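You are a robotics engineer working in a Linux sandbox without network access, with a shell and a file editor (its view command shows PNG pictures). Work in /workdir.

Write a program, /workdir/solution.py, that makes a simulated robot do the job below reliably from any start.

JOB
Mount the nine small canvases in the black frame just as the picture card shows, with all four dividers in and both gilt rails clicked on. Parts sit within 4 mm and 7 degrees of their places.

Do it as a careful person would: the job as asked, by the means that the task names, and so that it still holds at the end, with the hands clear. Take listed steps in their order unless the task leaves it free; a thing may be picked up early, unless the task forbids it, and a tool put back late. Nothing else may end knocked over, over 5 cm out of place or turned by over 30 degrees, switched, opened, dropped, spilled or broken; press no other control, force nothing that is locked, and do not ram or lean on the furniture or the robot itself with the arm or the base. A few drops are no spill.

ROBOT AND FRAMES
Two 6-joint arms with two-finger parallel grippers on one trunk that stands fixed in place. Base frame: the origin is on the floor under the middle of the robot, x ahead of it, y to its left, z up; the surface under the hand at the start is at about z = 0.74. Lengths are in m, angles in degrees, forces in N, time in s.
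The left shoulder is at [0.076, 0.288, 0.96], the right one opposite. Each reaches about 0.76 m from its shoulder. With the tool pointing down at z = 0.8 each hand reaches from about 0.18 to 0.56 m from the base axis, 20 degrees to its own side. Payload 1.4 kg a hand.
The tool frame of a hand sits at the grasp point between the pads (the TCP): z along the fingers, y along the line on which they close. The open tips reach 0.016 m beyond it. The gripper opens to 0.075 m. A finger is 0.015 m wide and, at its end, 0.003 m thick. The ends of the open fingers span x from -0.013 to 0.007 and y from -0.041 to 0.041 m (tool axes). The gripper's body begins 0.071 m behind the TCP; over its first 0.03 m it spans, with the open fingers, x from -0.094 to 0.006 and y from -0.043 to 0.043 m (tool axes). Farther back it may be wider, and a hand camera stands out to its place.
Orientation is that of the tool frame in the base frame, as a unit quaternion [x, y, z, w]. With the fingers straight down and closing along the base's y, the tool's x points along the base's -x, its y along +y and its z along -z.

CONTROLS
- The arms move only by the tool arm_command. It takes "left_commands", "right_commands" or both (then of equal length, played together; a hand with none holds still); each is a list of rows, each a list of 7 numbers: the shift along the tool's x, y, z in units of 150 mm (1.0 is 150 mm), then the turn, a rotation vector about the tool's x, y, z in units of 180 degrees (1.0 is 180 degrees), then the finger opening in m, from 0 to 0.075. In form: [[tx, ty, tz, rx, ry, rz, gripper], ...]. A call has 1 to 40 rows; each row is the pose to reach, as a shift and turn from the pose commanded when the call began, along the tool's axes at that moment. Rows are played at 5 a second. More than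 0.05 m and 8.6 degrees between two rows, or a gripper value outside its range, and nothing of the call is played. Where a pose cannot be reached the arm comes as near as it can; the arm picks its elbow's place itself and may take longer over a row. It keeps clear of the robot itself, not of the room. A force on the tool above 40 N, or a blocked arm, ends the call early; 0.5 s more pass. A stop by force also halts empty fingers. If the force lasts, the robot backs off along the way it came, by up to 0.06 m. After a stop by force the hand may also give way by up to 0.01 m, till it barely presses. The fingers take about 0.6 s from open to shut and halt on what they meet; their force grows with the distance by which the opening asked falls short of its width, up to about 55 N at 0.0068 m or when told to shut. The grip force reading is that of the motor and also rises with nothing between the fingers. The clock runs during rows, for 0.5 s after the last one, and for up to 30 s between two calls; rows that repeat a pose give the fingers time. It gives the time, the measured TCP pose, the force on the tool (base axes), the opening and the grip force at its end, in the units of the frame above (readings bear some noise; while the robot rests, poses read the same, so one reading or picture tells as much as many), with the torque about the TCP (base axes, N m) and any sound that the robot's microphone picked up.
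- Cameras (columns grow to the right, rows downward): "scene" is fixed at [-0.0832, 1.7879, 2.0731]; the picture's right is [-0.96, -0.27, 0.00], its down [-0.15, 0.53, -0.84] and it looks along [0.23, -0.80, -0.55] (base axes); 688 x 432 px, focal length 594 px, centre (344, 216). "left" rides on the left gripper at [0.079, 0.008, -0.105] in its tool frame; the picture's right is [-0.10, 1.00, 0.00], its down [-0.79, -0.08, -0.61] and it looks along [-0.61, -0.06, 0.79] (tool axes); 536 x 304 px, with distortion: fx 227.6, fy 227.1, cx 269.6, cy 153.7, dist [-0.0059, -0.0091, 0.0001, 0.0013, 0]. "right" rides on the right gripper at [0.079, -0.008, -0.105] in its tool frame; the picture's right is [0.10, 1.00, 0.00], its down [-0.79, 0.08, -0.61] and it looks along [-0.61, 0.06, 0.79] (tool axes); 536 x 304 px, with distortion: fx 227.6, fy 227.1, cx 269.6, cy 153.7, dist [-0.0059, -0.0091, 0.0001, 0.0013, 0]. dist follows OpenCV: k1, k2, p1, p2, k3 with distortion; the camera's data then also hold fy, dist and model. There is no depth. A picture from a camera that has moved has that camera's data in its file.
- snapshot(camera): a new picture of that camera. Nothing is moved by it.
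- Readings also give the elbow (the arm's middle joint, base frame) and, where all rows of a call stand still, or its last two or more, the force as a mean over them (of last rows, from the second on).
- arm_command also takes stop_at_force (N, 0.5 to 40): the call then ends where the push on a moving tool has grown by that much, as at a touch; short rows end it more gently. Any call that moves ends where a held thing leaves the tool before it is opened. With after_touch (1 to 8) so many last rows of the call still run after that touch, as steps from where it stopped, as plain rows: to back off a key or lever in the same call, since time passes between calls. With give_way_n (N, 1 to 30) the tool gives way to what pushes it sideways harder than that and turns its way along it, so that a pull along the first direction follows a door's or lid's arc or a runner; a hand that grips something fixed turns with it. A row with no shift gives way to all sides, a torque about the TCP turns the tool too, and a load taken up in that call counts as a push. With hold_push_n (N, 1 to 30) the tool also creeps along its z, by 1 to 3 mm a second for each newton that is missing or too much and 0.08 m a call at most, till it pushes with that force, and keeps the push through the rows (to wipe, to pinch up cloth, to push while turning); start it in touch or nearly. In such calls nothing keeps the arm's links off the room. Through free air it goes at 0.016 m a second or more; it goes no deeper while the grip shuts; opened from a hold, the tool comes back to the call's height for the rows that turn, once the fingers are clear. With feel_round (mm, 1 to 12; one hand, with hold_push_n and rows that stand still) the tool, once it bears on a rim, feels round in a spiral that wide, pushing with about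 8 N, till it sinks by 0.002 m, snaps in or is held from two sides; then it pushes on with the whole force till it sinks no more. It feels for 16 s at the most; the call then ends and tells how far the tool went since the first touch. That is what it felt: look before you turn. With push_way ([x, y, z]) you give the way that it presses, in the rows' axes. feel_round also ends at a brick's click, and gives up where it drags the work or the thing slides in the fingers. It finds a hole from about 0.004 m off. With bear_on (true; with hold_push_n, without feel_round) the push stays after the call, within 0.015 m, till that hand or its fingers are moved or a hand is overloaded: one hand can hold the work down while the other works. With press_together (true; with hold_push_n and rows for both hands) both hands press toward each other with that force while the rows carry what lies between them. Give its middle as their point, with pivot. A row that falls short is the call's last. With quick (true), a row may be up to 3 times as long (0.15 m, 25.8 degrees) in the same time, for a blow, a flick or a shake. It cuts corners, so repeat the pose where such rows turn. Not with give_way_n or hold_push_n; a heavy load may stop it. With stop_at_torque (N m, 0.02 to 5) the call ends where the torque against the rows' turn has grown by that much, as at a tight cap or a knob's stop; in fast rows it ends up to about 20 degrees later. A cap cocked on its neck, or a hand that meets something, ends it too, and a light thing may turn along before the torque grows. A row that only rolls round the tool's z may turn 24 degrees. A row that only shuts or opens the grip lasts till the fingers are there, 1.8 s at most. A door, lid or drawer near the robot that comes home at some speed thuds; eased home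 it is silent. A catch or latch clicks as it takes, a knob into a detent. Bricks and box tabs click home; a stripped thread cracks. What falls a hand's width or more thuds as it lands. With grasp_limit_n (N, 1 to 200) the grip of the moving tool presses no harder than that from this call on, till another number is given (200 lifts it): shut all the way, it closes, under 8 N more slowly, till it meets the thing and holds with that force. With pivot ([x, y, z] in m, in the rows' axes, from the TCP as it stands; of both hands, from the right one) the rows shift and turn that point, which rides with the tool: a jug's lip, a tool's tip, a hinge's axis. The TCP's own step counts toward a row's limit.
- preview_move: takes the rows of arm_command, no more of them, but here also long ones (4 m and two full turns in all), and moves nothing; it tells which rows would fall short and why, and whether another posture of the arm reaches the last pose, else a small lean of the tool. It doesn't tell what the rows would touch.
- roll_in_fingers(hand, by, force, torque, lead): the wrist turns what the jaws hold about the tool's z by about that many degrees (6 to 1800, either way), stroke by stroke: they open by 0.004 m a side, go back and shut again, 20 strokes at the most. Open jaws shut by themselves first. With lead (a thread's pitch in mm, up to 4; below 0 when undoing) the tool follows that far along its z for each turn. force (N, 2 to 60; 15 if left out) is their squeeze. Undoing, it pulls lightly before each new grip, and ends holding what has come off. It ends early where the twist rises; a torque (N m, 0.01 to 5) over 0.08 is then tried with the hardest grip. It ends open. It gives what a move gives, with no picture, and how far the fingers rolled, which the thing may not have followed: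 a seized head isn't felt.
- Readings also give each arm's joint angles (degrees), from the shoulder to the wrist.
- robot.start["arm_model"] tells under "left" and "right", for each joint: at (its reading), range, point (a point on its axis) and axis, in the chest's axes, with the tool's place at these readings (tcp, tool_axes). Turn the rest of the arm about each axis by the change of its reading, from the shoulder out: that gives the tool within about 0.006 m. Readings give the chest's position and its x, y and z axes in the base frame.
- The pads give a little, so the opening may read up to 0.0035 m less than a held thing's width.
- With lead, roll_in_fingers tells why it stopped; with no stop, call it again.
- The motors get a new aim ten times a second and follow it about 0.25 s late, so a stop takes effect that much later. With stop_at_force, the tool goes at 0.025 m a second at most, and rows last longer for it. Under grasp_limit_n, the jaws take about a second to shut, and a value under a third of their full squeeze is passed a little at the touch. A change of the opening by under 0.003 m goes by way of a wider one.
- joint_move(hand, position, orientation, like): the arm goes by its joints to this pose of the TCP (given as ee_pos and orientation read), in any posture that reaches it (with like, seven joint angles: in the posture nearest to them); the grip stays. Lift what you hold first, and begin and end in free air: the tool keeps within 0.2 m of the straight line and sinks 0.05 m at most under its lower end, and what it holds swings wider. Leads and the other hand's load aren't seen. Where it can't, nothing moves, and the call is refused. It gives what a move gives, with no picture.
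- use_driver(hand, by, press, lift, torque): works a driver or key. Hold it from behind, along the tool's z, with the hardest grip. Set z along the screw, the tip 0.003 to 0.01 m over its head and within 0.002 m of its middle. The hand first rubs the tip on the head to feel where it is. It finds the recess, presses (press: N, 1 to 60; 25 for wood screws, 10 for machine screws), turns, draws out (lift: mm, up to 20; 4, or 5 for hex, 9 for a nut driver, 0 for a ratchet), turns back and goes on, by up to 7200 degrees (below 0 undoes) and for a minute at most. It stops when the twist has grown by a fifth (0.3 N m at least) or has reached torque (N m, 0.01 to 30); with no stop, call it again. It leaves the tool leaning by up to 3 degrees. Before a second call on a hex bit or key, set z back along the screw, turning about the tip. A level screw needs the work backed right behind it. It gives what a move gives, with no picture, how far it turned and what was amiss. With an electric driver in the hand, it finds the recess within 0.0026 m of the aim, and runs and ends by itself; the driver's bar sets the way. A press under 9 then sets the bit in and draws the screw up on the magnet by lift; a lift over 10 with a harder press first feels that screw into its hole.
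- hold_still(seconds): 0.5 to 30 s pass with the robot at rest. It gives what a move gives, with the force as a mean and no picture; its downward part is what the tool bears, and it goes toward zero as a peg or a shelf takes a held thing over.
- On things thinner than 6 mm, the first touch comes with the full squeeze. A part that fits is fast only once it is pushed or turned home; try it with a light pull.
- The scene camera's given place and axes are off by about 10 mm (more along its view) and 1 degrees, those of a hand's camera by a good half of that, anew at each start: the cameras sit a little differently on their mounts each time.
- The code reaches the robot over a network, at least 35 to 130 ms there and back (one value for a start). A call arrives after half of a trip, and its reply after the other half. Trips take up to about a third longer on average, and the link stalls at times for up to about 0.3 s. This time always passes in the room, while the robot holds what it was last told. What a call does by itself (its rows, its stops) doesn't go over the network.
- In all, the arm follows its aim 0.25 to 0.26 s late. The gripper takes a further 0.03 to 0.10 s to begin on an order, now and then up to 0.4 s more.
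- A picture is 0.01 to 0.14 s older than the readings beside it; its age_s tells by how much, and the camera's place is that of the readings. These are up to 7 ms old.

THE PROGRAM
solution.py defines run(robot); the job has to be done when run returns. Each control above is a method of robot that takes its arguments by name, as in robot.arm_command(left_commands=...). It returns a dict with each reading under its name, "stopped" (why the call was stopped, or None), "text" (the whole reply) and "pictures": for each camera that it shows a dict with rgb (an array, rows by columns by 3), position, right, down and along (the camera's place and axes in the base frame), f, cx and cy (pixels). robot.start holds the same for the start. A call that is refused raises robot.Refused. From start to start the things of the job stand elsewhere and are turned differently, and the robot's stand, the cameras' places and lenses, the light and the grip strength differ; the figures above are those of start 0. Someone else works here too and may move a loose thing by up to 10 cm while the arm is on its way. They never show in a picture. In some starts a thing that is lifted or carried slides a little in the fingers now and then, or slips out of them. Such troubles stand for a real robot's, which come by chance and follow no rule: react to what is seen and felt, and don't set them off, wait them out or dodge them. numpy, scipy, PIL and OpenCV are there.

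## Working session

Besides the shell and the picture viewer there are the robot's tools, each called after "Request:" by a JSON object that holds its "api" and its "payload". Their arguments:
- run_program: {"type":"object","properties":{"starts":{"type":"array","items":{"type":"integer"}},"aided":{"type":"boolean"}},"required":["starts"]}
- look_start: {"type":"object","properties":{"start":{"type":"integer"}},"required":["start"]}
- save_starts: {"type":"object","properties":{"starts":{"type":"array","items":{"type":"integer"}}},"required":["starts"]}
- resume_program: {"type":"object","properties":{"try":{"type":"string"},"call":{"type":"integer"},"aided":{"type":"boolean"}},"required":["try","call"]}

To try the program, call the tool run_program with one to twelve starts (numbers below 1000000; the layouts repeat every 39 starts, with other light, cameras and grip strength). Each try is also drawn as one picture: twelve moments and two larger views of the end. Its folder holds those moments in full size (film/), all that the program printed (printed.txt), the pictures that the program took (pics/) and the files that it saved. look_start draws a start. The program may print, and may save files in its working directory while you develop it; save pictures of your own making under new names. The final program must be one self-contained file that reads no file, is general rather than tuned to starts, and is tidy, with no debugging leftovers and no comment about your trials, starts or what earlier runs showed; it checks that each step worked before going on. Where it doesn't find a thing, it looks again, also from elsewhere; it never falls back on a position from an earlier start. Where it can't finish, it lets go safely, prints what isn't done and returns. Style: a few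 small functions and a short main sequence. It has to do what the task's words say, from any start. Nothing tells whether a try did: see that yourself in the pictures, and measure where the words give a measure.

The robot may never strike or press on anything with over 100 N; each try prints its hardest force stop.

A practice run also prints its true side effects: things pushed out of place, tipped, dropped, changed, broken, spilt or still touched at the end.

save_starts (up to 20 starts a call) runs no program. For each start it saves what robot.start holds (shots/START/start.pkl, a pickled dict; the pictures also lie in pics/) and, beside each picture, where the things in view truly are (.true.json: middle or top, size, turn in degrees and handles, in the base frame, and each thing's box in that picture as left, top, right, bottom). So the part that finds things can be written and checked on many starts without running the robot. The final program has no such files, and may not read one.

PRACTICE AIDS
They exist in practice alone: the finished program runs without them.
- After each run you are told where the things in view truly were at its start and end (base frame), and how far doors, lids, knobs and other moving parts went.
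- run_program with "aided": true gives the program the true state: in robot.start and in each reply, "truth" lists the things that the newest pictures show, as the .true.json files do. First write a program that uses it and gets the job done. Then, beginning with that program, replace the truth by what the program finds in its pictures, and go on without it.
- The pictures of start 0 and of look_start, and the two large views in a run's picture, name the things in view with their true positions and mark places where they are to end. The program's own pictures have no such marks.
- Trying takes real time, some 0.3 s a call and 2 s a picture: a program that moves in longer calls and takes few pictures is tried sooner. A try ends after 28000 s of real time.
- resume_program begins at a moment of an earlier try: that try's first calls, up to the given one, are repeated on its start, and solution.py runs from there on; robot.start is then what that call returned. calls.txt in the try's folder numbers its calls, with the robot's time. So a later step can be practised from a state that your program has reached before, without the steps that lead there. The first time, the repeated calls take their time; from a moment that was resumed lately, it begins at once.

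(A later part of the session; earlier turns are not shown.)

```bash
cd /workdir; ls; wc -l src/*; cat src/10_base.py src/20_shapes.py
```

```text
V.pkl
__pycache__
bars.npy
data.py
dev.py
edges.py
exp.py
exp_div.py
exp_ins.py
geo.py
kin.py
lab.py
lib_dev.py
o1.txt
o2.txt
pics
runs
shots
solution.py
src
start0
t1.py
t10.py
t11.py
t12.py
t13.py
t14.py
t15.py
t16.py
t17.py
t18.py
t19.py
t2.py
t20.py
t21.py
t22.py
t23.py
t24.py
t25.py
t3.py
t4.py
t5.py
t6.py
t7.py
t8.py
t9.py
tex.pkl
true.pkl
trunkxy.pkl
v
  131 src/10_base.py
  106 src/20_shapes.py
  162 src/30_view.py
  215 src/35_find.py
  205 src/40_arm.py
   83 src/45_plan.py
  902 total
"""Mounts nine canvases, four dividers and two gilt rails in the black frame.

The hand cameras find every part by fitting a box model to its edges. Each part is lined up
with its place by sight while it is held, set down, and looked at again before the next one.
"""
import itertools

import cv2
import numpy as np
from scipy.optimize import least_squares, linear_sum_assignment
from scipy.spatial.transform import Rotation

BENCH = 0.74


class Trouble(Exception):
    """A step did not work."""


# ---------------------------------------------------------------- poses (4 x 4, metres, degrees)

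def pose(rotation=np.eye(3), at=(0, 0, 0)):
    result = np.eye(4)
    result[:3, :3], result[:3, 3] = rotation, at
    return result


def shift(x, y, z):
    return pose(at=(x, y, z))


def turn(x, y, z):
    return pose(cv2.Rodrigues(np.radians([float(x), y, z]))[0])


def flat(x, y, z, yaw):
    return shift(x, y, z) @ turn(0, 0, yaw)


def inverse(T):
    return pose(T[:3, :3].T, -T[:3, :3].T @ T[:3, 3])


def apply(T, points):
    return points @ T[:3, :3].T + T[:3, 3]


def to_vector(T):
    return np.r_[T[:3, 3], Rotation.from_matrix(T[:3, :3]).as_rotvec(degrees=True)]


def from_vector(v):
    return shift(*v[:3]) @ turn(*v[3:])


def yaw_of(T):
    return np.degrees(np.arctan2(T[1, 0] - T[0, 1], T[0, 0] + T[1, 1]))


def tilt_of(T):
    return np.degrees(np.arccos(np.clip(T[2, 2], -1, 1)))


def levelled(T, z):
    return flat(T[0, 3], T[1, 3], z, yaw_of(T))


def distance(A, B):
    return np.linalg.norm(A[:2, 3] - B[:2, 3])


def unit(v):
    return v / (np.linalg.norm(v, axis=-1, keepdims=True) + 1e-12)


def hand_at(x, y, z, yaw=0.0, lean=0.0):
    """The fingers point down and lean forward, the camera is behind them; yaw 0 faces ahead."""
    return flat(x, y, z, yaw) @ turn(0, 180 - lean, 0)


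# ---------------------------------------------------------------- arm kinematics

SHOULDER_OUT, UPPER_ARM, FOREARM, WRIST = 0.02, 0.264, (0.245, 0.06), 0.074
TCP_FROM_WRIST = (0.044, 0.0, 0.1663)
LIMITS = np.array([[-120, 120], [-80, 112], [20, 170], [-82, 83], [-80, 80], [-112, 112]])


def forward(base, q):
    """The TCP's pose at the joint angles q: swing, shoulder, elbow, pitch, side, roll."""
    return (flat(*base, q[0]) @ shift(SHOULDER_OUT, 0, 0) @ turn(0, q[1], 0)
            @ shift(0, 0, UPPER_ARM) @ turn(0, q[2] - 90, 0) @ shift(FOREARM[0], 0, FOREARM[1])
            @ turn(0, q[3] - 90, 0) @ shift(0, 0, -WRIST) @ turn(q[4], 0, 0) @ turn(0, 0, q[5])
            @ turn(0, 180, 0) @ shift(*TCP_FROM_WRIST))


def joints(base, T):
    """The joint angles for a pose or a stack of poses; the elbow reads -90 beyond reach."""
    x_axis, z_axis = T[..., :3, 0], T[..., :3, 2]
    wrist = T[..., :3, 3] - T[..., :3, :3] @ TCP_FROM_WRIST - base
    swing = np.arctan2(wrist[..., 1], wrist[..., 0])
    c, s = np.cos(swing), np.sin(swing)
    side = np.arcsin(np.clip(c * z_axis[..., 1] - s * z_axis[..., 0], -1, 1))
    lean = np.arctan2(c * z_axis[..., 0] + s * z_axis[..., 1], -z_axis[..., 2])
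    ahead = np.stack([c * np.cos(lean), s * np.cos(lean), np.sin(lean)], -1)
    roll = np.arctan2(-np.sum(x_axis * np.cross(ahead, z_axis), -1), -np.sum(x_axis * ahead, -1))
    out = np.hypot(wrist[..., 0], wrist[..., 1]) - SHOULDER_OUT - WRIST * np.sin(lean)
    up = wrist[..., 2] + WRIST * np.cos(lean)
    length = np.hypot(*FOREARM)
    cosine = (out ** 2 + up ** 2 - UPPER_ARM ** 2 - length ** 2) / (2 * UPPER_ARM * length)
    bend = np.arccos(np.clip(cosine, -1, 1))
    shoulder = np.arctan2(out, up) - np.arctan2(length * np.sin(bend),
                                                UPPER_ARM + length * np.cos(bend))
    elbow = np.where(cosine > 1, -np.pi / 2, bend + np.arctan2(FOREARM[1], FOREARM[0]))
    pitch = np.pi - lean - shoulder - elbow
    return np.degrees(np.stack([swing, shoulder, elbow, pitch, side, roll], -1))


def margin(base, T, offsets):
    """Degrees that are left to the nearest joint limit; below zero out of reach."""
    q = joints(base, T) - offsets
    return np.minimum(q - LIMITS[:, 0], LIMITS[:, 1] - q).min(-1)


def room_to_trunk(T):
    """Roughly how far a hand is from the robot's own body."""
    points = T[..., None, :3, 3] + np.einsum('...ij,kj->...ki', T[..., :3, :3], np.array(
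        [(0.051, 0, -0.064), (-0.022, 0, -0.037), (-0.03, 0, -0.164)]))
    x, y, z = np.moveaxis(points, -1, 0)
    beside = np.hypot(np.maximum(np.abs(y) - 0.466, 0), np.maximum(np.abs(z - 0.865) - 0.088, 0))
    room = np.hypot(np.maximum(x - 0.281, 0), beside) + 0.3 * np.minimum(x - 0.281, 0)
    return (room + [0.047, 0.018, 0.013]).min(-1)


# ---------------------------------------------------------------- the things, as boxes

class Shape:
    """A body of boxes (x0, x1, y0, y1, z0, z1 in mm, colour), with points along its edges."""

    def __init__(self, name, boxes, step=0.002, ground=(130, 132, 135)):
        self.name, self.ground = name, np.array(ground, float)
        self.boxes = np.array([np.sort(np.reshape(b[:6], (3, 2))).T for b in boxes]) / 1000
        self.colours = np.array([b[6] for b in boxes], float)
        self.half = self.boxes[:, 1, :2].max(0)
        self.height = self.boxes[:, 1, 2].max()
        points, axes = [], []
        for (low, high), axis, u, v in itertools.product(self.boxes, range(3), (0, 1), (0, 1)):
            count = int((high - low)[axis] / step + 0.5)
            points += [low + np.roll([(k + 0.5) / count, u, v], axis) * (high - low)
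                       for k in range(count)]
            axes += [axis] * count
        points, axes, eye = np.array(points), np.array(axes), np.eye(3)
        filled = 0
        for u, v in itertools.product((-2e-5, 2e-5), repeat=2):
            near = (points + u * eye[(axes + 1) % 3] + v * eye[(axes + 2) % 3])[:, None]
            filled += ((near > self.boxes[:, 0]) & (near < self.boxes[:, 1])).all(2).any(1)
        self.points, self.tangents = points[filled % 2 == 1], eye[axes[filled % 2 == 1]]

    def hit(self, origin, rays):
        """Where each ray first meets the body (as a multiple of the ray) and the colour there."""
        slopes = (1 / np.where(np.abs(rays) < 1e-9, 1e-9, rays)).astype(np.float32)[:, None]
        boxes = (self.boxes - origin).astype(np.float32)
        first, second = boxes[:, 0] * slopes, boxes[:, 1] * slopes
        entries = np.minimum(first, second)
        enter, leave = entries.max(2), np.maximum(first, second).min(2)
        reach = np.where((enter <= leave) & (enter > 0), enter, np.inf)
        rows, box = np.arange(len(rays)), reach.argmin(1)
        colour = self.colours[box]
        shade = np.where(colour.max(1) < 70, 0.25, 0.55)
        light = np.where(entries[rows, box].argmax(1) == 2, 1, shade)
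        return reach[rows, box], colour * light[:, None]


BLACK, BACKING, SHADE = (50, 50, 54), (90, 90, 94), (85, 85, 85)
GREY, WHITE, GOLD = (145, 145, 150), (205, 203, 192), (190, 155, 45)


def between_notches(end, width):
    return (-end, -33 - width / 2), (-33 + width / 2, 33 - width / 2), (33 + width / 2, end)


def frame_boxes():
    boxes = [(-92.5, 92.5, -92.5, 92.5, 0, 6, BACKING), (-35.3, 35.3, -118.3, -103.8, 16, 16.3, GOLD)]
    for s in (1, -1):
        boxes += [(-122, 122, s * 99.5, s * 122, 0, 16, BLACK),
                  (s * 105.5, s * 122, -99.5, 99.5, 0, 16, BLACK),
                  (-105.5, 105.5, s * 92.5, s * 99.5, 0, 6, BLACK),
                  (s * 92.5, s * 105.5, -92.5, 92.5, 0, 11, BLACK)]
        boxes += [(a, b, s * 92.5, s * 99.5, 6, 16, BLACK) for a, b in between_notches(105.5, 15)]
        boxes += [(s * 92.5, s * 105.5, a, b, 11, 16, BLACK) for a, b in between_notches(92.5, 15)]
    return boxes


def canvas(name, colour, *strokes):
    """A canvas with its motif: strokes of (colour, width or 0 to fill, x, y, ...) in mm."""
    shape = Shape(name + ' canvas', [(-25, 25, -25, 25, 0, 22, colour)])
    motif = np.full((200, 200, 3), colour, np.uint8)
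    for paint, width, *corners in strokes:
        corners = np.int32(4 * np.reshape(corners, (-1, 2)))
        if width:
            cv2.polylines(motif, [np.r_[corners, corners[-1:]]], False, paint, int(4 * width))
        else:
            cv2.fillPoly(motif, [corners], paint)
    shape.motif = cv2.GaussianBlur(cv2.resize(np.float32(motif), (25, 25), interpolation=cv2.INTER_AREA),
                                   (0, 0), 0.6)
    return shape


FRAME = Shape('frame', frame_boxes(), 0.004)
SHORT = Shape('grey divider', [(-6.8, 6.8, -98, 98, 0, 5, GREY)]
              + [(-6.8, 6.8, a, b, 5, 10, GREY) for a, b in between_notches(98, 16.4)], ground=SHADE)
LONG = Shape('white divider', [(-6.9, 6.9, -104, 104, 5, 10, WHITE)]
             + [(-6.9, 6.9, a, b, 0, 5, WHITE) for a, b in between_notches(91.5, 16)], ground=(115,) * 3)
RAIL = Shape('gilt rail', [(-8.7, 8.7, -100, 100, 0, 14, GOLD)])
BARS = (SHORT, LONG, RAIL)

SNOW, DARK, PURPLE, TEAL = (240, 235, 225), (70, 35, 20), (95, 50, 146), (15, 152, 153)
YELLOW, ORANGE, GREEN, RED = (232, 190, 45), (235, 110, 45), (54, 152, 38), (208, 43, 34)
CANVASES = (
    canvas('moon', PURPLE, (SNOW, 23, 18, 16.5), (PURPLE, 20, 24.5, 13), (SNOW, 4, 40, 9),
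           (SNOW, 4, 43.5, 24), (SNOW, 0, 18, 50, 23.5, 43, 29, 50)),
    canvas('cloud', (224, 122, 160), (SNOW, 13, 11, 21, 39, 21), (SNOW, 21, 25, 16.5),
           (YELLOW, 78, 28.5, 82)),
    canvas('bird', (245, 130, 37), (DARK, 2.2, 4, 8.5, 10, 9, 13.5, 14, 17, 9, 23, 8.5),
           (DARK, 2.2, 24, 16, 30, 16.5, 33.5, 21.5, 37, 16.5, 43, 16),
           ((120, 35, 30), 0, 19, 50, 24.5, 44, 30.5, 50)),
    canvas('mountain', (27, 86, 172), (SNOW, 0, 6, 0, 42.5, 0, 34.5, 13, 27, 4.5, 18, 15),
           (TEAL, 15, 0, 50, 50, 50)),
    canvas('sun', YELLOW, (ORANGE, 25, 26.5, 39.5), (ORANGE, 2, 26.5, 7, 26.5, 22),
           (ORANGE, 2, 11, 12, 18, 24.5), (ORANGE, 2, 42, 12, 35, 24.5), (ORANGE, 2, 2, 25, 12, 31),
           (ORANGE, 2, 50, 26, 41, 31), (GREEN, 0, 0, 46, 29, 39, 50, 41.5, 50, 50, 0, 50)),
    canvas('barn', RED, (SNOW, 0, 15, 28, 34, 28, 34, 50, 15, 50), (RED, 1.5, 15, 28, 34, 51),
           (RED, 1.5, 34, 28, 15, 51)),
    canvas('lake', TEAL, (SNOW, 0, 23.5, 5.5, 23.5, 30, 39, 30),
           (DARK, 0, 10.5, 31.5, 40.5, 31.5, 35, 40.5, 16.5, 40.5)),
    canvas('tree', GREEN, (DARK, 5, 25, 35, 25, 44), ((20, 70, 30), 0, 25, 3.5, 12, 35, 38.5, 35)),
    canvas('field', (126, 78, 41),
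           *(((215, 165, 90), 1.8, 25 + 4.8 * k, 0, 25 + 14.2 * k, 50) for k in np.arange(-2.5, 3))))
```

```bash
cd /workdir; cat src/30_view.py src/35_find.py
```

```text
# ---------------------------------------------------------------- pictures

FINGER_OUTLINE = np.array([(-50.2, 2.3, -35.9), (-7.3, -0.2, 12.4), (4.9, 0.5, 15.9), (6.4, 2.6, 14),
                           (6.1, 7.6, -12.4), (6.4, 23, -50.2), (11.7, 19.8, -60.9)]) / 1000
FINGER_ROOT = np.array([(6, 0, -60), (-60, 0, -60), (6, 0, 15)]) / 1000


def sample(image, pixels):
    flat_pixels = pixels.astype(np.float32).reshape(len(pixels), -1, 2)
    values = cv2.remap(image, flat_pixels, None, cv2.INTER_LINEAR, borderMode=cv2.BORDER_REPLICATE)
    return values.reshape(pixels.shape[:-1] + image.shape[2:])


def balanced(rgb):
    """The picture without its colour cast."""
    pixels = cv2.blur(rgb, (5, 5))[:220:4, ::4].reshape(-1, 3) + 1
    level = pixels.mean(1)
    grey = (np.ptp(pixels, axis=1) < 0.35 * level) & (level > 40) & (level < 200)
    return rgb / np.median(pixels[grey] / level[grey, None], 0).astype(np.float32) if grey.any() else rgb


def find_edges(image, pixels, normals, contrast, search):
    """The offset along each normal to the best step of the given colour, and its strength."""
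    steps = np.arange(-search - 1.5, search + 1.6, 0.5)
    line = pixels[:, None] + steps[None, :, None] * normals[:, None]
    along = normals[:, None, ::-1] * [1, -1]
    profile = np.mean([sample(image, line + a * along) for a in (-1.5, 0, 1.5)], 0)
    profile = np.einsum('nsc,nc->ns', profile, unit(contrast))
    slope, steps = profile[:, 4:] - profile[:, :-4], steps[3:-3]
    before, here, after = slope[:, :-2], slope[:, 1:-1], slope[:, 2:]
    strength = np.where((here >= before) & (here > after), np.maximum(here, 0), 0)
    best = (np.sqrt(strength) * np.exp(-0.5 * (steps / search) ** 2)).argmax(1)
    a, b, c, strength = (v[np.arange(len(best)), best] for v in (before, here, after, strength))
    return steps[best] + 0.25 * (a - c) / np.minimum(a - 2 * b + c, -1e-6) * (strength > 0), strength


class View:
    """A hand camera's picture, with the camera's pose in the base frame."""

    def __init__(self, picture, hand, mount, gap):
        self.picture, self.hand, self.camera, self.gap = picture, hand, hand @ mount, gap
        self.rgb = balanced(picture['rgb'].astype(np.float32))
        self.sharp, self.soft = (cv2.GaussianBlur(self.rgb, (0, 0), s) for s in (0.7, 1.3))
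        hidden = np.zeros(self.rgb.shape[:2], np.uint8)
        hidden[228:, 60:-60] = 1
        for side in (1, -1):
            finger = (np.r_[FINGER_OUTLINE, FINGER_ROOT] + [0, gap / 2, 0]) * [1, side, 1]
            cv2.fillConvexPoly(hidden, cv2.convexHull(np.int32(self.pixels(apply(hand, finger)))), 1)
        self.clear = 1 - cv2.dilate(hidden, np.ones((9, 9), np.uint8))
        self.clear[:3], self.clear[-3:], self.clear[:, :3], self.clear[:, -3:] = 0, 0, 0, 0

    def project(self, points):
        """Pixels of points in the camera's own frame; those behind it land far outside."""
        lens = self.picture
        k1, k2, p1, p2 = lens['dist'][:4]
        ahead = points[..., 2] > 0.02
        x, y = (np.where(ahead, points[..., k] / np.maximum(points[..., 2], 0.02), 9) for k in (0, 1))
        r2 = np.minimum(x * x + y * y, 3)
        k = 1 + k1 * r2 + k2 * r2 * r2
        return np.stack([(x * k + 2 * p1 * x * y + p2 * (r2 + 2 * x * x)) * lens['f'] + lens['cx'],
                         (y * k + 2 * p2 * x * y + p1 * (r2 + 2 * y * y)) * lens['fy'] + lens['cy']], -1)

    def pixels(self, points):
        return self.project(apply(inverse(self.camera), points))

    def shows(self, pixels):
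        return sample(self.clear, pixels) > 0

    def flattened(self, image, plane, cells, pitch):
        """The image as it lies on a plane, seen from above, and where that is in view."""
        steps = (np.arange(cells) - (cells - 1) / 2) * pitch
        x, y = np.meshgrid(steps, -steps)
        pixels = self.pixels(apply(plane, np.stack([x, y, 0 * x], -1)))
        return sample(image, pixels), self.shows(pixels)

    def on_plane(self, pixels, z):
        """The points at height z that are seen at these pixels."""
        lens = self.picture
        matrix = np.array([[lens['f'], 0, lens['cx']], [0, lens['fy'], lens['cy']], [0, 0, 1]])
        rays = cv2.undistortPoints(np.reshape(pixels, (-1, 1, 2)).astype(float), matrix,
                                   np.array(lens['dist'], float))[:, 0]
        rays = np.c_[rays, np.ones(len(rays))] @ self.camera[:3, :3].T
        return self.camera[:3, 3] + rays * (z - self.camera[2, 3]) / np.minimum(rays[:, 2:], -1e-3)

    def cast(self, scene, rays):
        """Depth and colour that the bodies of a scene, (shape, pose), give along camera rays."""
        depth, colour = np.full(len(rays), np.inf), np.tile(scene[0][0].ground, (len(rays), 1))
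        for shape, T in scene:
            camera = inverse(T) @ self.camera
            reach, surface = shape.hit(camera[:3, 3], rays @ camera[:3, :3].T)
            nearer = reach < depth
            depth[nearer], colour[nearer] = reach[nearer], surface[nearer]
        return depth, colour

    def edges(self, shape, T, others):
        """The edge points that should show: points, their normals in the picture, the step."""
        scene, local = [(shape, T), *others], inverse(self.camera) @ T
        points = apply(local, shape.points)
        keep = np.flatnonzero(self.shows(self.project(points)))
        keep = keep[self.cast(scene, points[keep])[0] > 0.998]
        points = points[keep]
        along = unit(self.project(points + 1e-4 * shape.tangents[keep] @ local[:3, :3].T)
                     - self.project(points))
        normals = along[:, ::-1] * [1, -1]
        pixel = np.c_[normals, np.zeros(len(keep))] / self.picture['f']
        rays = np.concatenate([points / points[:, 2:] + s * pixel for s in (-2, -0.3, 0.3, 2)])
        a, b, c, d = self.cast(scene, rays)[1].reshape(4, -1, 3)
        step = np.linalg.norm(c - b, axis=1)
        clean = (step > 20) & (np.linalg.norm([a - b, d - c], axis=2).max(0) < 0.35 * step)
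        return shape.points[keep[clean]], normals[clean], (c - b)[clean]

    def fit(self, shape, guess, spread, others=(), searches=(12, 8, 5, 3, 2)):
        """Moves a shape onto its edges in the picture. The spread (m, degrees, own axes) tells
        how far the guess may be off. Gives the pose and the share of edge points that agree."""
        T, swell = guess, 0.0
        prior = np.diag(np.r_[spread[:3], np.radians(spread[3:]), 0.05 if shape in BARS else 1e-5] ** -2.0)
        for search in searches:
            points, normals, contrast = self.edges(shape, T, others)
            if len(points) < 12:
                return T, 0.0
            pixels = self.pixels(apply(T, points))
            offsets, strength = find_edges(self.sharp if search < 8 else self.soft,
                                           pixels, normals, contrast, search)
            found, trust = pixels + offsets[:, None] * normals, np.minimum(strength / 25, 1) ** 2
            for round_ in range(5):
                local = inverse(self.camera) @ T
                seen = apply(local, points * [1 + swell, 1, 1])
                error = np.sum((found - self.project(seen)) * normals, 1)
                pull = np.c_[normals, -np.sum(normals * seen[:, :2], 1) / seen[:, 2]]
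                pull = self.picture['f'] * pull / seen[:, 2:] @ local[:3, :3]
                jacobian = np.c_[pull, np.cross(points, pull), pull[:, 0] * points[:, 0]]
                scale = max(search / (2 + round_), 0.5)
                weighted = jacobian.T * trust / (1 + (error / scale) ** 2) ** 2 / scale ** 2
                back = to_vector(inverse(T) @ guess)
                step = np.linalg.solve(weighted @ jacobian + prior, weighted @ error
                                       + prior @ np.r_[back[:3], np.radians(back[3:]), -swell])
                T, swell = T @ from_vector(np.r_[step[:3], np.degrees(step[3:6])]), swell + step[6]
        return T, float(np.mean(trust * (np.abs(error) < 1)))

    def slide(self, shape, T, reach, play, others=()):
        """Slides a bar along itself to where its ends and notches show best; gives how well."""
        offsets, scores = np.arange(-reach, reach + 1e-6, 0.0007), []
        marks = shape.points[(shape.tangents[:, 0] == 1) & (np.abs(shape.points[:, 0]) < 0.0045)
                             & (shape.points[:, 2] > 0.004)]
        scene, back = [(shape, T), *others], inverse(self.camera)
        for line in marks.reshape(-1, np.sum((marks[:, 1:] == marks[0, 1:]).all(1)), 3):
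            middle = apply(back @ T, line.mean(0))
            along = (back @ T)[:3, 1] * 0.0004
            depth, colour = self.cast(scene, np.array([middle, middle - along, middle + along]))
            if depth[0] < 0.997 or np.linalg.norm(colour[2] - colour[1]) < 20:
                continue
            pixels = self.pixels(apply(T, line + offsets[:, None, None] * [0, 1, 0]))
            across = unit(pixels[-1] - pixels[0])
            before, after = (sample(self.sharp, pixels + s * across) for s in (-1, 1))
            step = (after - before) @ unit(colour[2] - colour[1]) / ((after + before).mean(2) + 40)
            scores.append(np.where(self.shows(pixels).all(1), np.tanh(np.median(step, 1) / 0.2), 0.15))
        scores = np.array(scores or [0 * offsets])
        total = (cv2.dilate(scores, np.ones((1, 2 * int(play / 0.0007) + 1))) * 0.9 + scores * 0.1).mean(0)
        best = np.argmax(total - 0.05 * (offsets / reach) ** 2)
        return T @ shift(0, offsets[best], 0), total[best]


# ---------------------------------------------------------------- finding things

def peaks(score, apart, least, most):
    """The highest local maxima as (score, row, column)."""
    rows, columns = np.nonzero((score >= cv2.dilate(score, np.ones(apart, np.uint8))) & (score > least))
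    found = []
    for value, row, column in sorted(zip(score[rows, columns], rows, columns), reverse=True):
        if all(abs(row - r) > apart[0] / 2 or abs(column - c) > apart[1] / 2 for _, r, c in found):
            found.append((value, row, column))
            if len(found) == most:
                break
    return found


def on_map(plane, cells, pitch, row, column):
    return plane @ shift((column - (cells - 1) / 2) * pitch, ((cells - 1) / 2 - row) * pitch, 0)


def sweep(view, feature, plane, reach, pitch, yaws, rate, apart):
    """Turns a top view through the yaws and gives the poses that are rated best, best first."""
    cells = int(2 * reach / pitch)
    top, shown = view.flattened(feature, plane, cells, pitch)
    top, found = np.where(shown, top, np.nan).astype(np.float32), []
    for yaw in yaws:
        matrix = cv2.getRotationMatrix2D(((cells - 1) / 2,) * 2, -float(yaw), 1)
        score = rate(cv2.warpAffine(top, matrix, (cells, cells), borderValue=np.nan))
        found += [(value, on_map(plane @ turn(0, 0, yaw), cells, pitch, row, column))
                  for value, row, column in peaks(score, apart, 0.4, 8)]
    return [T for _, T in sorted(found, key=lambda item: -item[0])]


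def find_frame(view, around, slack):
    """The frame's pose and how well it fits; slack is how far the camera's pose may be off."""
    def rate(top):
        total = 0
        for axis, side in itertools.product((0, 1), (1, -1)):
            step = np.roll(top, 2 * side, axis) - np.roll(top, -2 * side, axis)
            step = np.nan_to_num(np.clip(step / 0.5, 0, 1), nan=0.2)
            step = cv2.blur(cv2.dilate(step, np.ones((5, 1) if axis == 0 else (1, 5))),
                            (56, 1) if axis == 0 else (1, 56))
            total = total + np.roll(step, 30 * side, axis) / 4
        return total

    tried, best = [], (None, 0.0)
    for T in sweep(view, np.log(view.soft.max(2) + 15), flat(*around[:2], BENCH + 0.012, 0), 0.4, 0.004,
                   range(0, 90, 4), rate, (15, 15)):
        if len(tried) < 4 and best[1] < 0.6 and all(distance(T, other) > 0.03 for other in tried):
            tried.append(T)
            spread = slack * np.array([0.03, 0.03, 0.03, 8, 8, 8])
            T, _ = view.fit(FRAME, levelled(T, BENCH), spread, searches=(20, 20, 14, 14, 10, 6, 4))
            for yaw in (0, 90, 180, 270):
                turned, quality = view.fit(FRAME, T @ turn(0, 0, yaw), spread, searches=(4, 3, 2))
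                if quality > best[1] and shows_plate(view, turned):
                    best = turned, quality
    return best


def shows_plate(view, frame):
    """Whether the title plate is where this pose of the frame has it."""
    line = np.linspace((-0.03, -0.111, 0.016), (0.03, -0.111, 0.016), 12)
    plate, beside = (view.pixels(apply(frame, line + (x, 0, 0))) for x in (0, 0.07))
    tint = [sample(view.soft, pixels) @ [0.5, 0.5, -1] for pixels in (plate, beside)]
    return np.mean((tint[0] > tint[1] + 15) & view.shows(plate)) > 0.4


def support(view, T):
    """The height that a bar lies at: the dividers' wooden rest shows beside it."""
    line = np.linspace((0, -0.045, 0), (0, 0.045, 0), 12)
    colours = np.array([sample(view.soft, view.pixels(apply(levelled(T, BENCH + 0.004), line + (x, 0, 0))))
                        for x in (-0.022, 0.022)])
    wood = (colours[..., 0] - colours[..., 2] > 0.2 * colours[..., 0] + 3).mean(1)
    return BENCH + 0.012 * (wood.max() > 0.6)


def fit_bar(view, shape, guess, others=()):
    """A bar's pose, and a quality from its sides, its ends and notches, and its colour."""
    T, _ = view.fit(shape, guess, (0.01, 0.001, 0.0005, 0.3, 0.3, 4), others, (8, 5, 3))
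    T, _ = view.slide(shape, T, 0.06, 0.0015 if shape is SHORT else 0.0035, others)
    T, sides = view.fit(shape, T, (0.003, 0.003, 0.002, 0.3, 0.3, 1), others, (4, 3, 2))
    ends = view.slide(shape, T, 0.003, 0.0015, others)[1]
    line = view.pixels(apply(T, np.linspace((0, -0.094, shape.height), (0, 0.094, shape.height), 30)))
    colours, shown = sample(view.sharp, line), view.shows(line)
    golden = colours @ [0.5, 0.5, -1] > 0.17 * colours.max(1)
    right = shown & (golden == (shape is RAIL))
    if shape is LONG:
        around, in_view = view.flattened(view.soft.min(2), T, 24, 0.01)
        right &= colours.min(1) > min(1.2 * np.percentile(around[in_view | ~in_view.any()], 60),
                                      0.9 * around.max())
    if right.sum() < max(15, 0.85 * shown.sum()) or ends < 0.33:
        return T, 0.0
    return T, sides * (0.5 + 0.5 * right.mean()) * min(0.6 + 0.6 * ends, 1)


def find_bars(view, shapes, around, reach):
    """The dividers or the rails near a point, as (shape, pose, quality)."""
    red, green, blue = view.sharp.transpose(2, 0, 1)
    if RAIL in shapes:
        feature, beside = (2 * green - red - blue) / (view.sharp.mean(2) + 30) * 1.5, 10
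    else:
        feature, beside = np.log(view.sharp.min(2) + 15), 6

    def rate(top):
        middle = np.minimum(np.roll(top, 1, 1), np.roll(top, -1, 1))
        ridge = middle - np.maximum(np.roll(top, beside, 1), np.roll(top, -beside, 1))
        return cv2.blur(np.nan_to_num(np.clip(ridge / 0.2, 0, 1), nan=0.1), (3, 96))

    tried, found = [], []
    for T in sweep(view, feature, flat(*around[:2], BENCH + 0.018, 0), reach + 0.1, 0.002,
                   range(0, 180, 3), rate, (61, 11)):
        if len(tried) < 8 and not any((abs(inverse(other) @ T)[:2, 3] < (0.02, 0.15)).all() for other in tried):
            tried.append(T)
            for shape in shapes:
                fitted, quality = fit_bar(view, shape, sighted(view, T, support(view, T), shape))
                if quality > 0.4:
                    found.append((shape, fitted, quality))
                    break
    return found


def sighted(view, T, z, shape):
    """The level pose at height z whose top lies on the line of sight to T."""
    eye = view.camera[:3, 3]
    point = eye + (T[:3, 3] - eye) * (z + shape.height - eye[2]) / (T[2, 3] - eye[2])
    return flat(point[0], point[1], z, yaw_of(T))


def match_motif(view, shape, top, slack, scale=1.0):
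    """How well a canvas's motif shows on a plane near its origin, and where."""
    cells, pitch = 23 + 2 * slack, 0.002 * scale
    patch, shown = view.flattened(view.sharp, top, cells, pitch)
    motif = shape.motif[1:-1, 1:-1]
    score = (cv2.matchTemplate(patch, motif, cv2.TM_CCOEFF_NORMED)
             - 4 * (1 - cv2.matchTemplate(patch, motif, cv2.TM_CCORR_NORMED)))
    score -= 3 * (1 - cv2.matchTemplate(np.float32(shown), np.ones((23, 23), np.float32), cv2.TM_CCORR) / 529)
    row, column = np.unravel_index(score.argmax(), score.shape)
    return score[row, column], on_map(top, len(score), pitch, row, column)


def find_canvas(view, shape, around, reach, z=BENCH):
    """The best match for a canvas near a point, as (pose, quality)."""
    plane, cells = flat(*around[:2], z + 0.017, 0), int(2 * reach / 0.005) + 10
    top, shown = view.flattened(view.soft, plane, cells, 0.005)
    tint, wanted = top - top.mean(2, keepdims=True), shape.colours[0] - shape.colours[0].mean()
    alike = (unit(tint) @ unit(wanted) > 0.93) & (np.ptp(top, axis=2) > 0.25 * top.max(2) + 5) & shown
    share = cv2.blur(np.float32(alike), (10, 10)) - 0.5 * cv2.blur(np.float32(alike), (22, 22))
    best = None, 0.0
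    for _, row, column in peaks(share, (11, 11), 0.3, 4):
        T = on_map(plane, cells, 0.005, row, column) @ shift(0, 0, 0.005)
        score, T = max((match_motif(view, shape, T @ turn(0, 0, yaw), 9) for yaw in range(0, 360, 8)),
                       key=lambda match: match[0])
        if score > 0.25:
            T, edges = view.fit(shape, T @ shift(0, 0, -0.022), (0.005, 0.005, 0.002, 0.5, 0.5, 8),
                                searches=(5, 3, 2))
            quality = min(edges + 0.2, match_motif(view, shape, T @ shift(0, 0, 0.022), 1)[0])
            best = max(best, (T, quality), key=lambda match: match[1])
    return best


CARD_SCALE = 1.065
CELLS = [(0.066 * column, -0.066 * row) for row in (-1, 0, 1) for column in (-1, 0, 1)]


def on_card(card):
    """The plane of the card's drawing, from the pose of the point under its middle."""
    return card @ shift(0, 0, 0.138) @ turn(60, 0, 0)


def find_card(views):
    """Where the card's drawing stands: coloured tiles, white dividers, gold rails, black frame."""
    marks = [[(x + d, y + d) for x, y in CELLS for d in (-0.017, 0.017)],
             [(x, y) for x in (-0.08, 0, 0.08) for y in (-0.033, 0.033)] + [(-0.13, 0), (0, -0.133)],
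             [(x, y) for x in (-0.107, 0.107) for y in (-0.085, 0, 0.085)] + [(0, -0.111)],
             [(x, y) for x in (-0.1, -0.06, 0.06, 0.1) for y in (-0.111, 0.111)]]
    marks = [apply(on_card(pose()), CARD_SCALE * np.c_[m, np.zeros(len(m))]) for m in marks]
    maps = []
    for view in views:
        top, level = view.soft.max(2), np.median(view.soft.max(2)[view.clear > 0])
        vivid = np.ptp(view.soft, axis=2) > 0.35 * top + 5
        kinds = (vivid, ~vivid & (top > level), vivid & (view.soft @ [-1, 2, -1] > 0.2 * top), top < 0.55 * level)
        maps.append([cv2.blur(np.float32(kind) - 0.5, (5, 5)) * view.clear for kind in kinds])

    def best(xs, ys, yaws):
        spots = np.array([(x, y, BENCH) for x in xs for y in ys])
        scores = [sum(sample(image, view.pixels(spots[:, None] + apply(turn(0, 0, yaw), points))).sum(1)
                      for view, images in zip(views, maps) for image, points in zip(images, marks))
                  for yaw in yaws]
        k, spot = np.unravel_index(np.argmax(scores), np.shape(scores))
        return *spots[spot, :2], yaws[k]

    x, y, yaw = best(np.arange(0.55, 1.0, 0.018), np.arange(-0.35, 0.45, 0.015), np.arange(-120, -59, 10))
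    steps = np.arange(-4, 5)
    x, y, yaw = best(x + 0.005 * steps, y + 0.004 * steps, yaw + 2.5 * steps)
    return flat(x, y, BENCH, yaw)


def read_card(views, card):
    """The canvases in the order of the cells, or None where the card is not read surely."""
    scores = np.array([[max(match_motif(view, shape, on_card(card) @ shift(CARD_SCALE * x, CARD_SCALE * y, 0),
                                        10, 1.1)[0] for view in views)
                        for shape in CANVASES] for x, y in CELLS])
    cells, shapes = linear_sum_assignment(scores, maximize=True)
    return [CANVASES[k] for k in shapes], scores


def find_bench_edge(views):
    """How far ahead the grey bench begins."""
    grey, seen = 0, 0
    for view in views:
        top, shown = view.flattened(view.soft, flat(0.3, 0, BENCH, -90), 120, 0.005)
        level = np.median(view.soft.max(2)[view.clear > 0])
        grey = grey + (shown & (np.ptp(top, axis=2) < 0.25 * top.max(2)) & (top.max(2) > 0.5 * min(level, 150))).sum(1)
        seen = seen + shown.sum(1)
    return 0.6 - 0.005 * (np.argmax(np.cumsum(grey - 0.3 * seen)) + 1)
```

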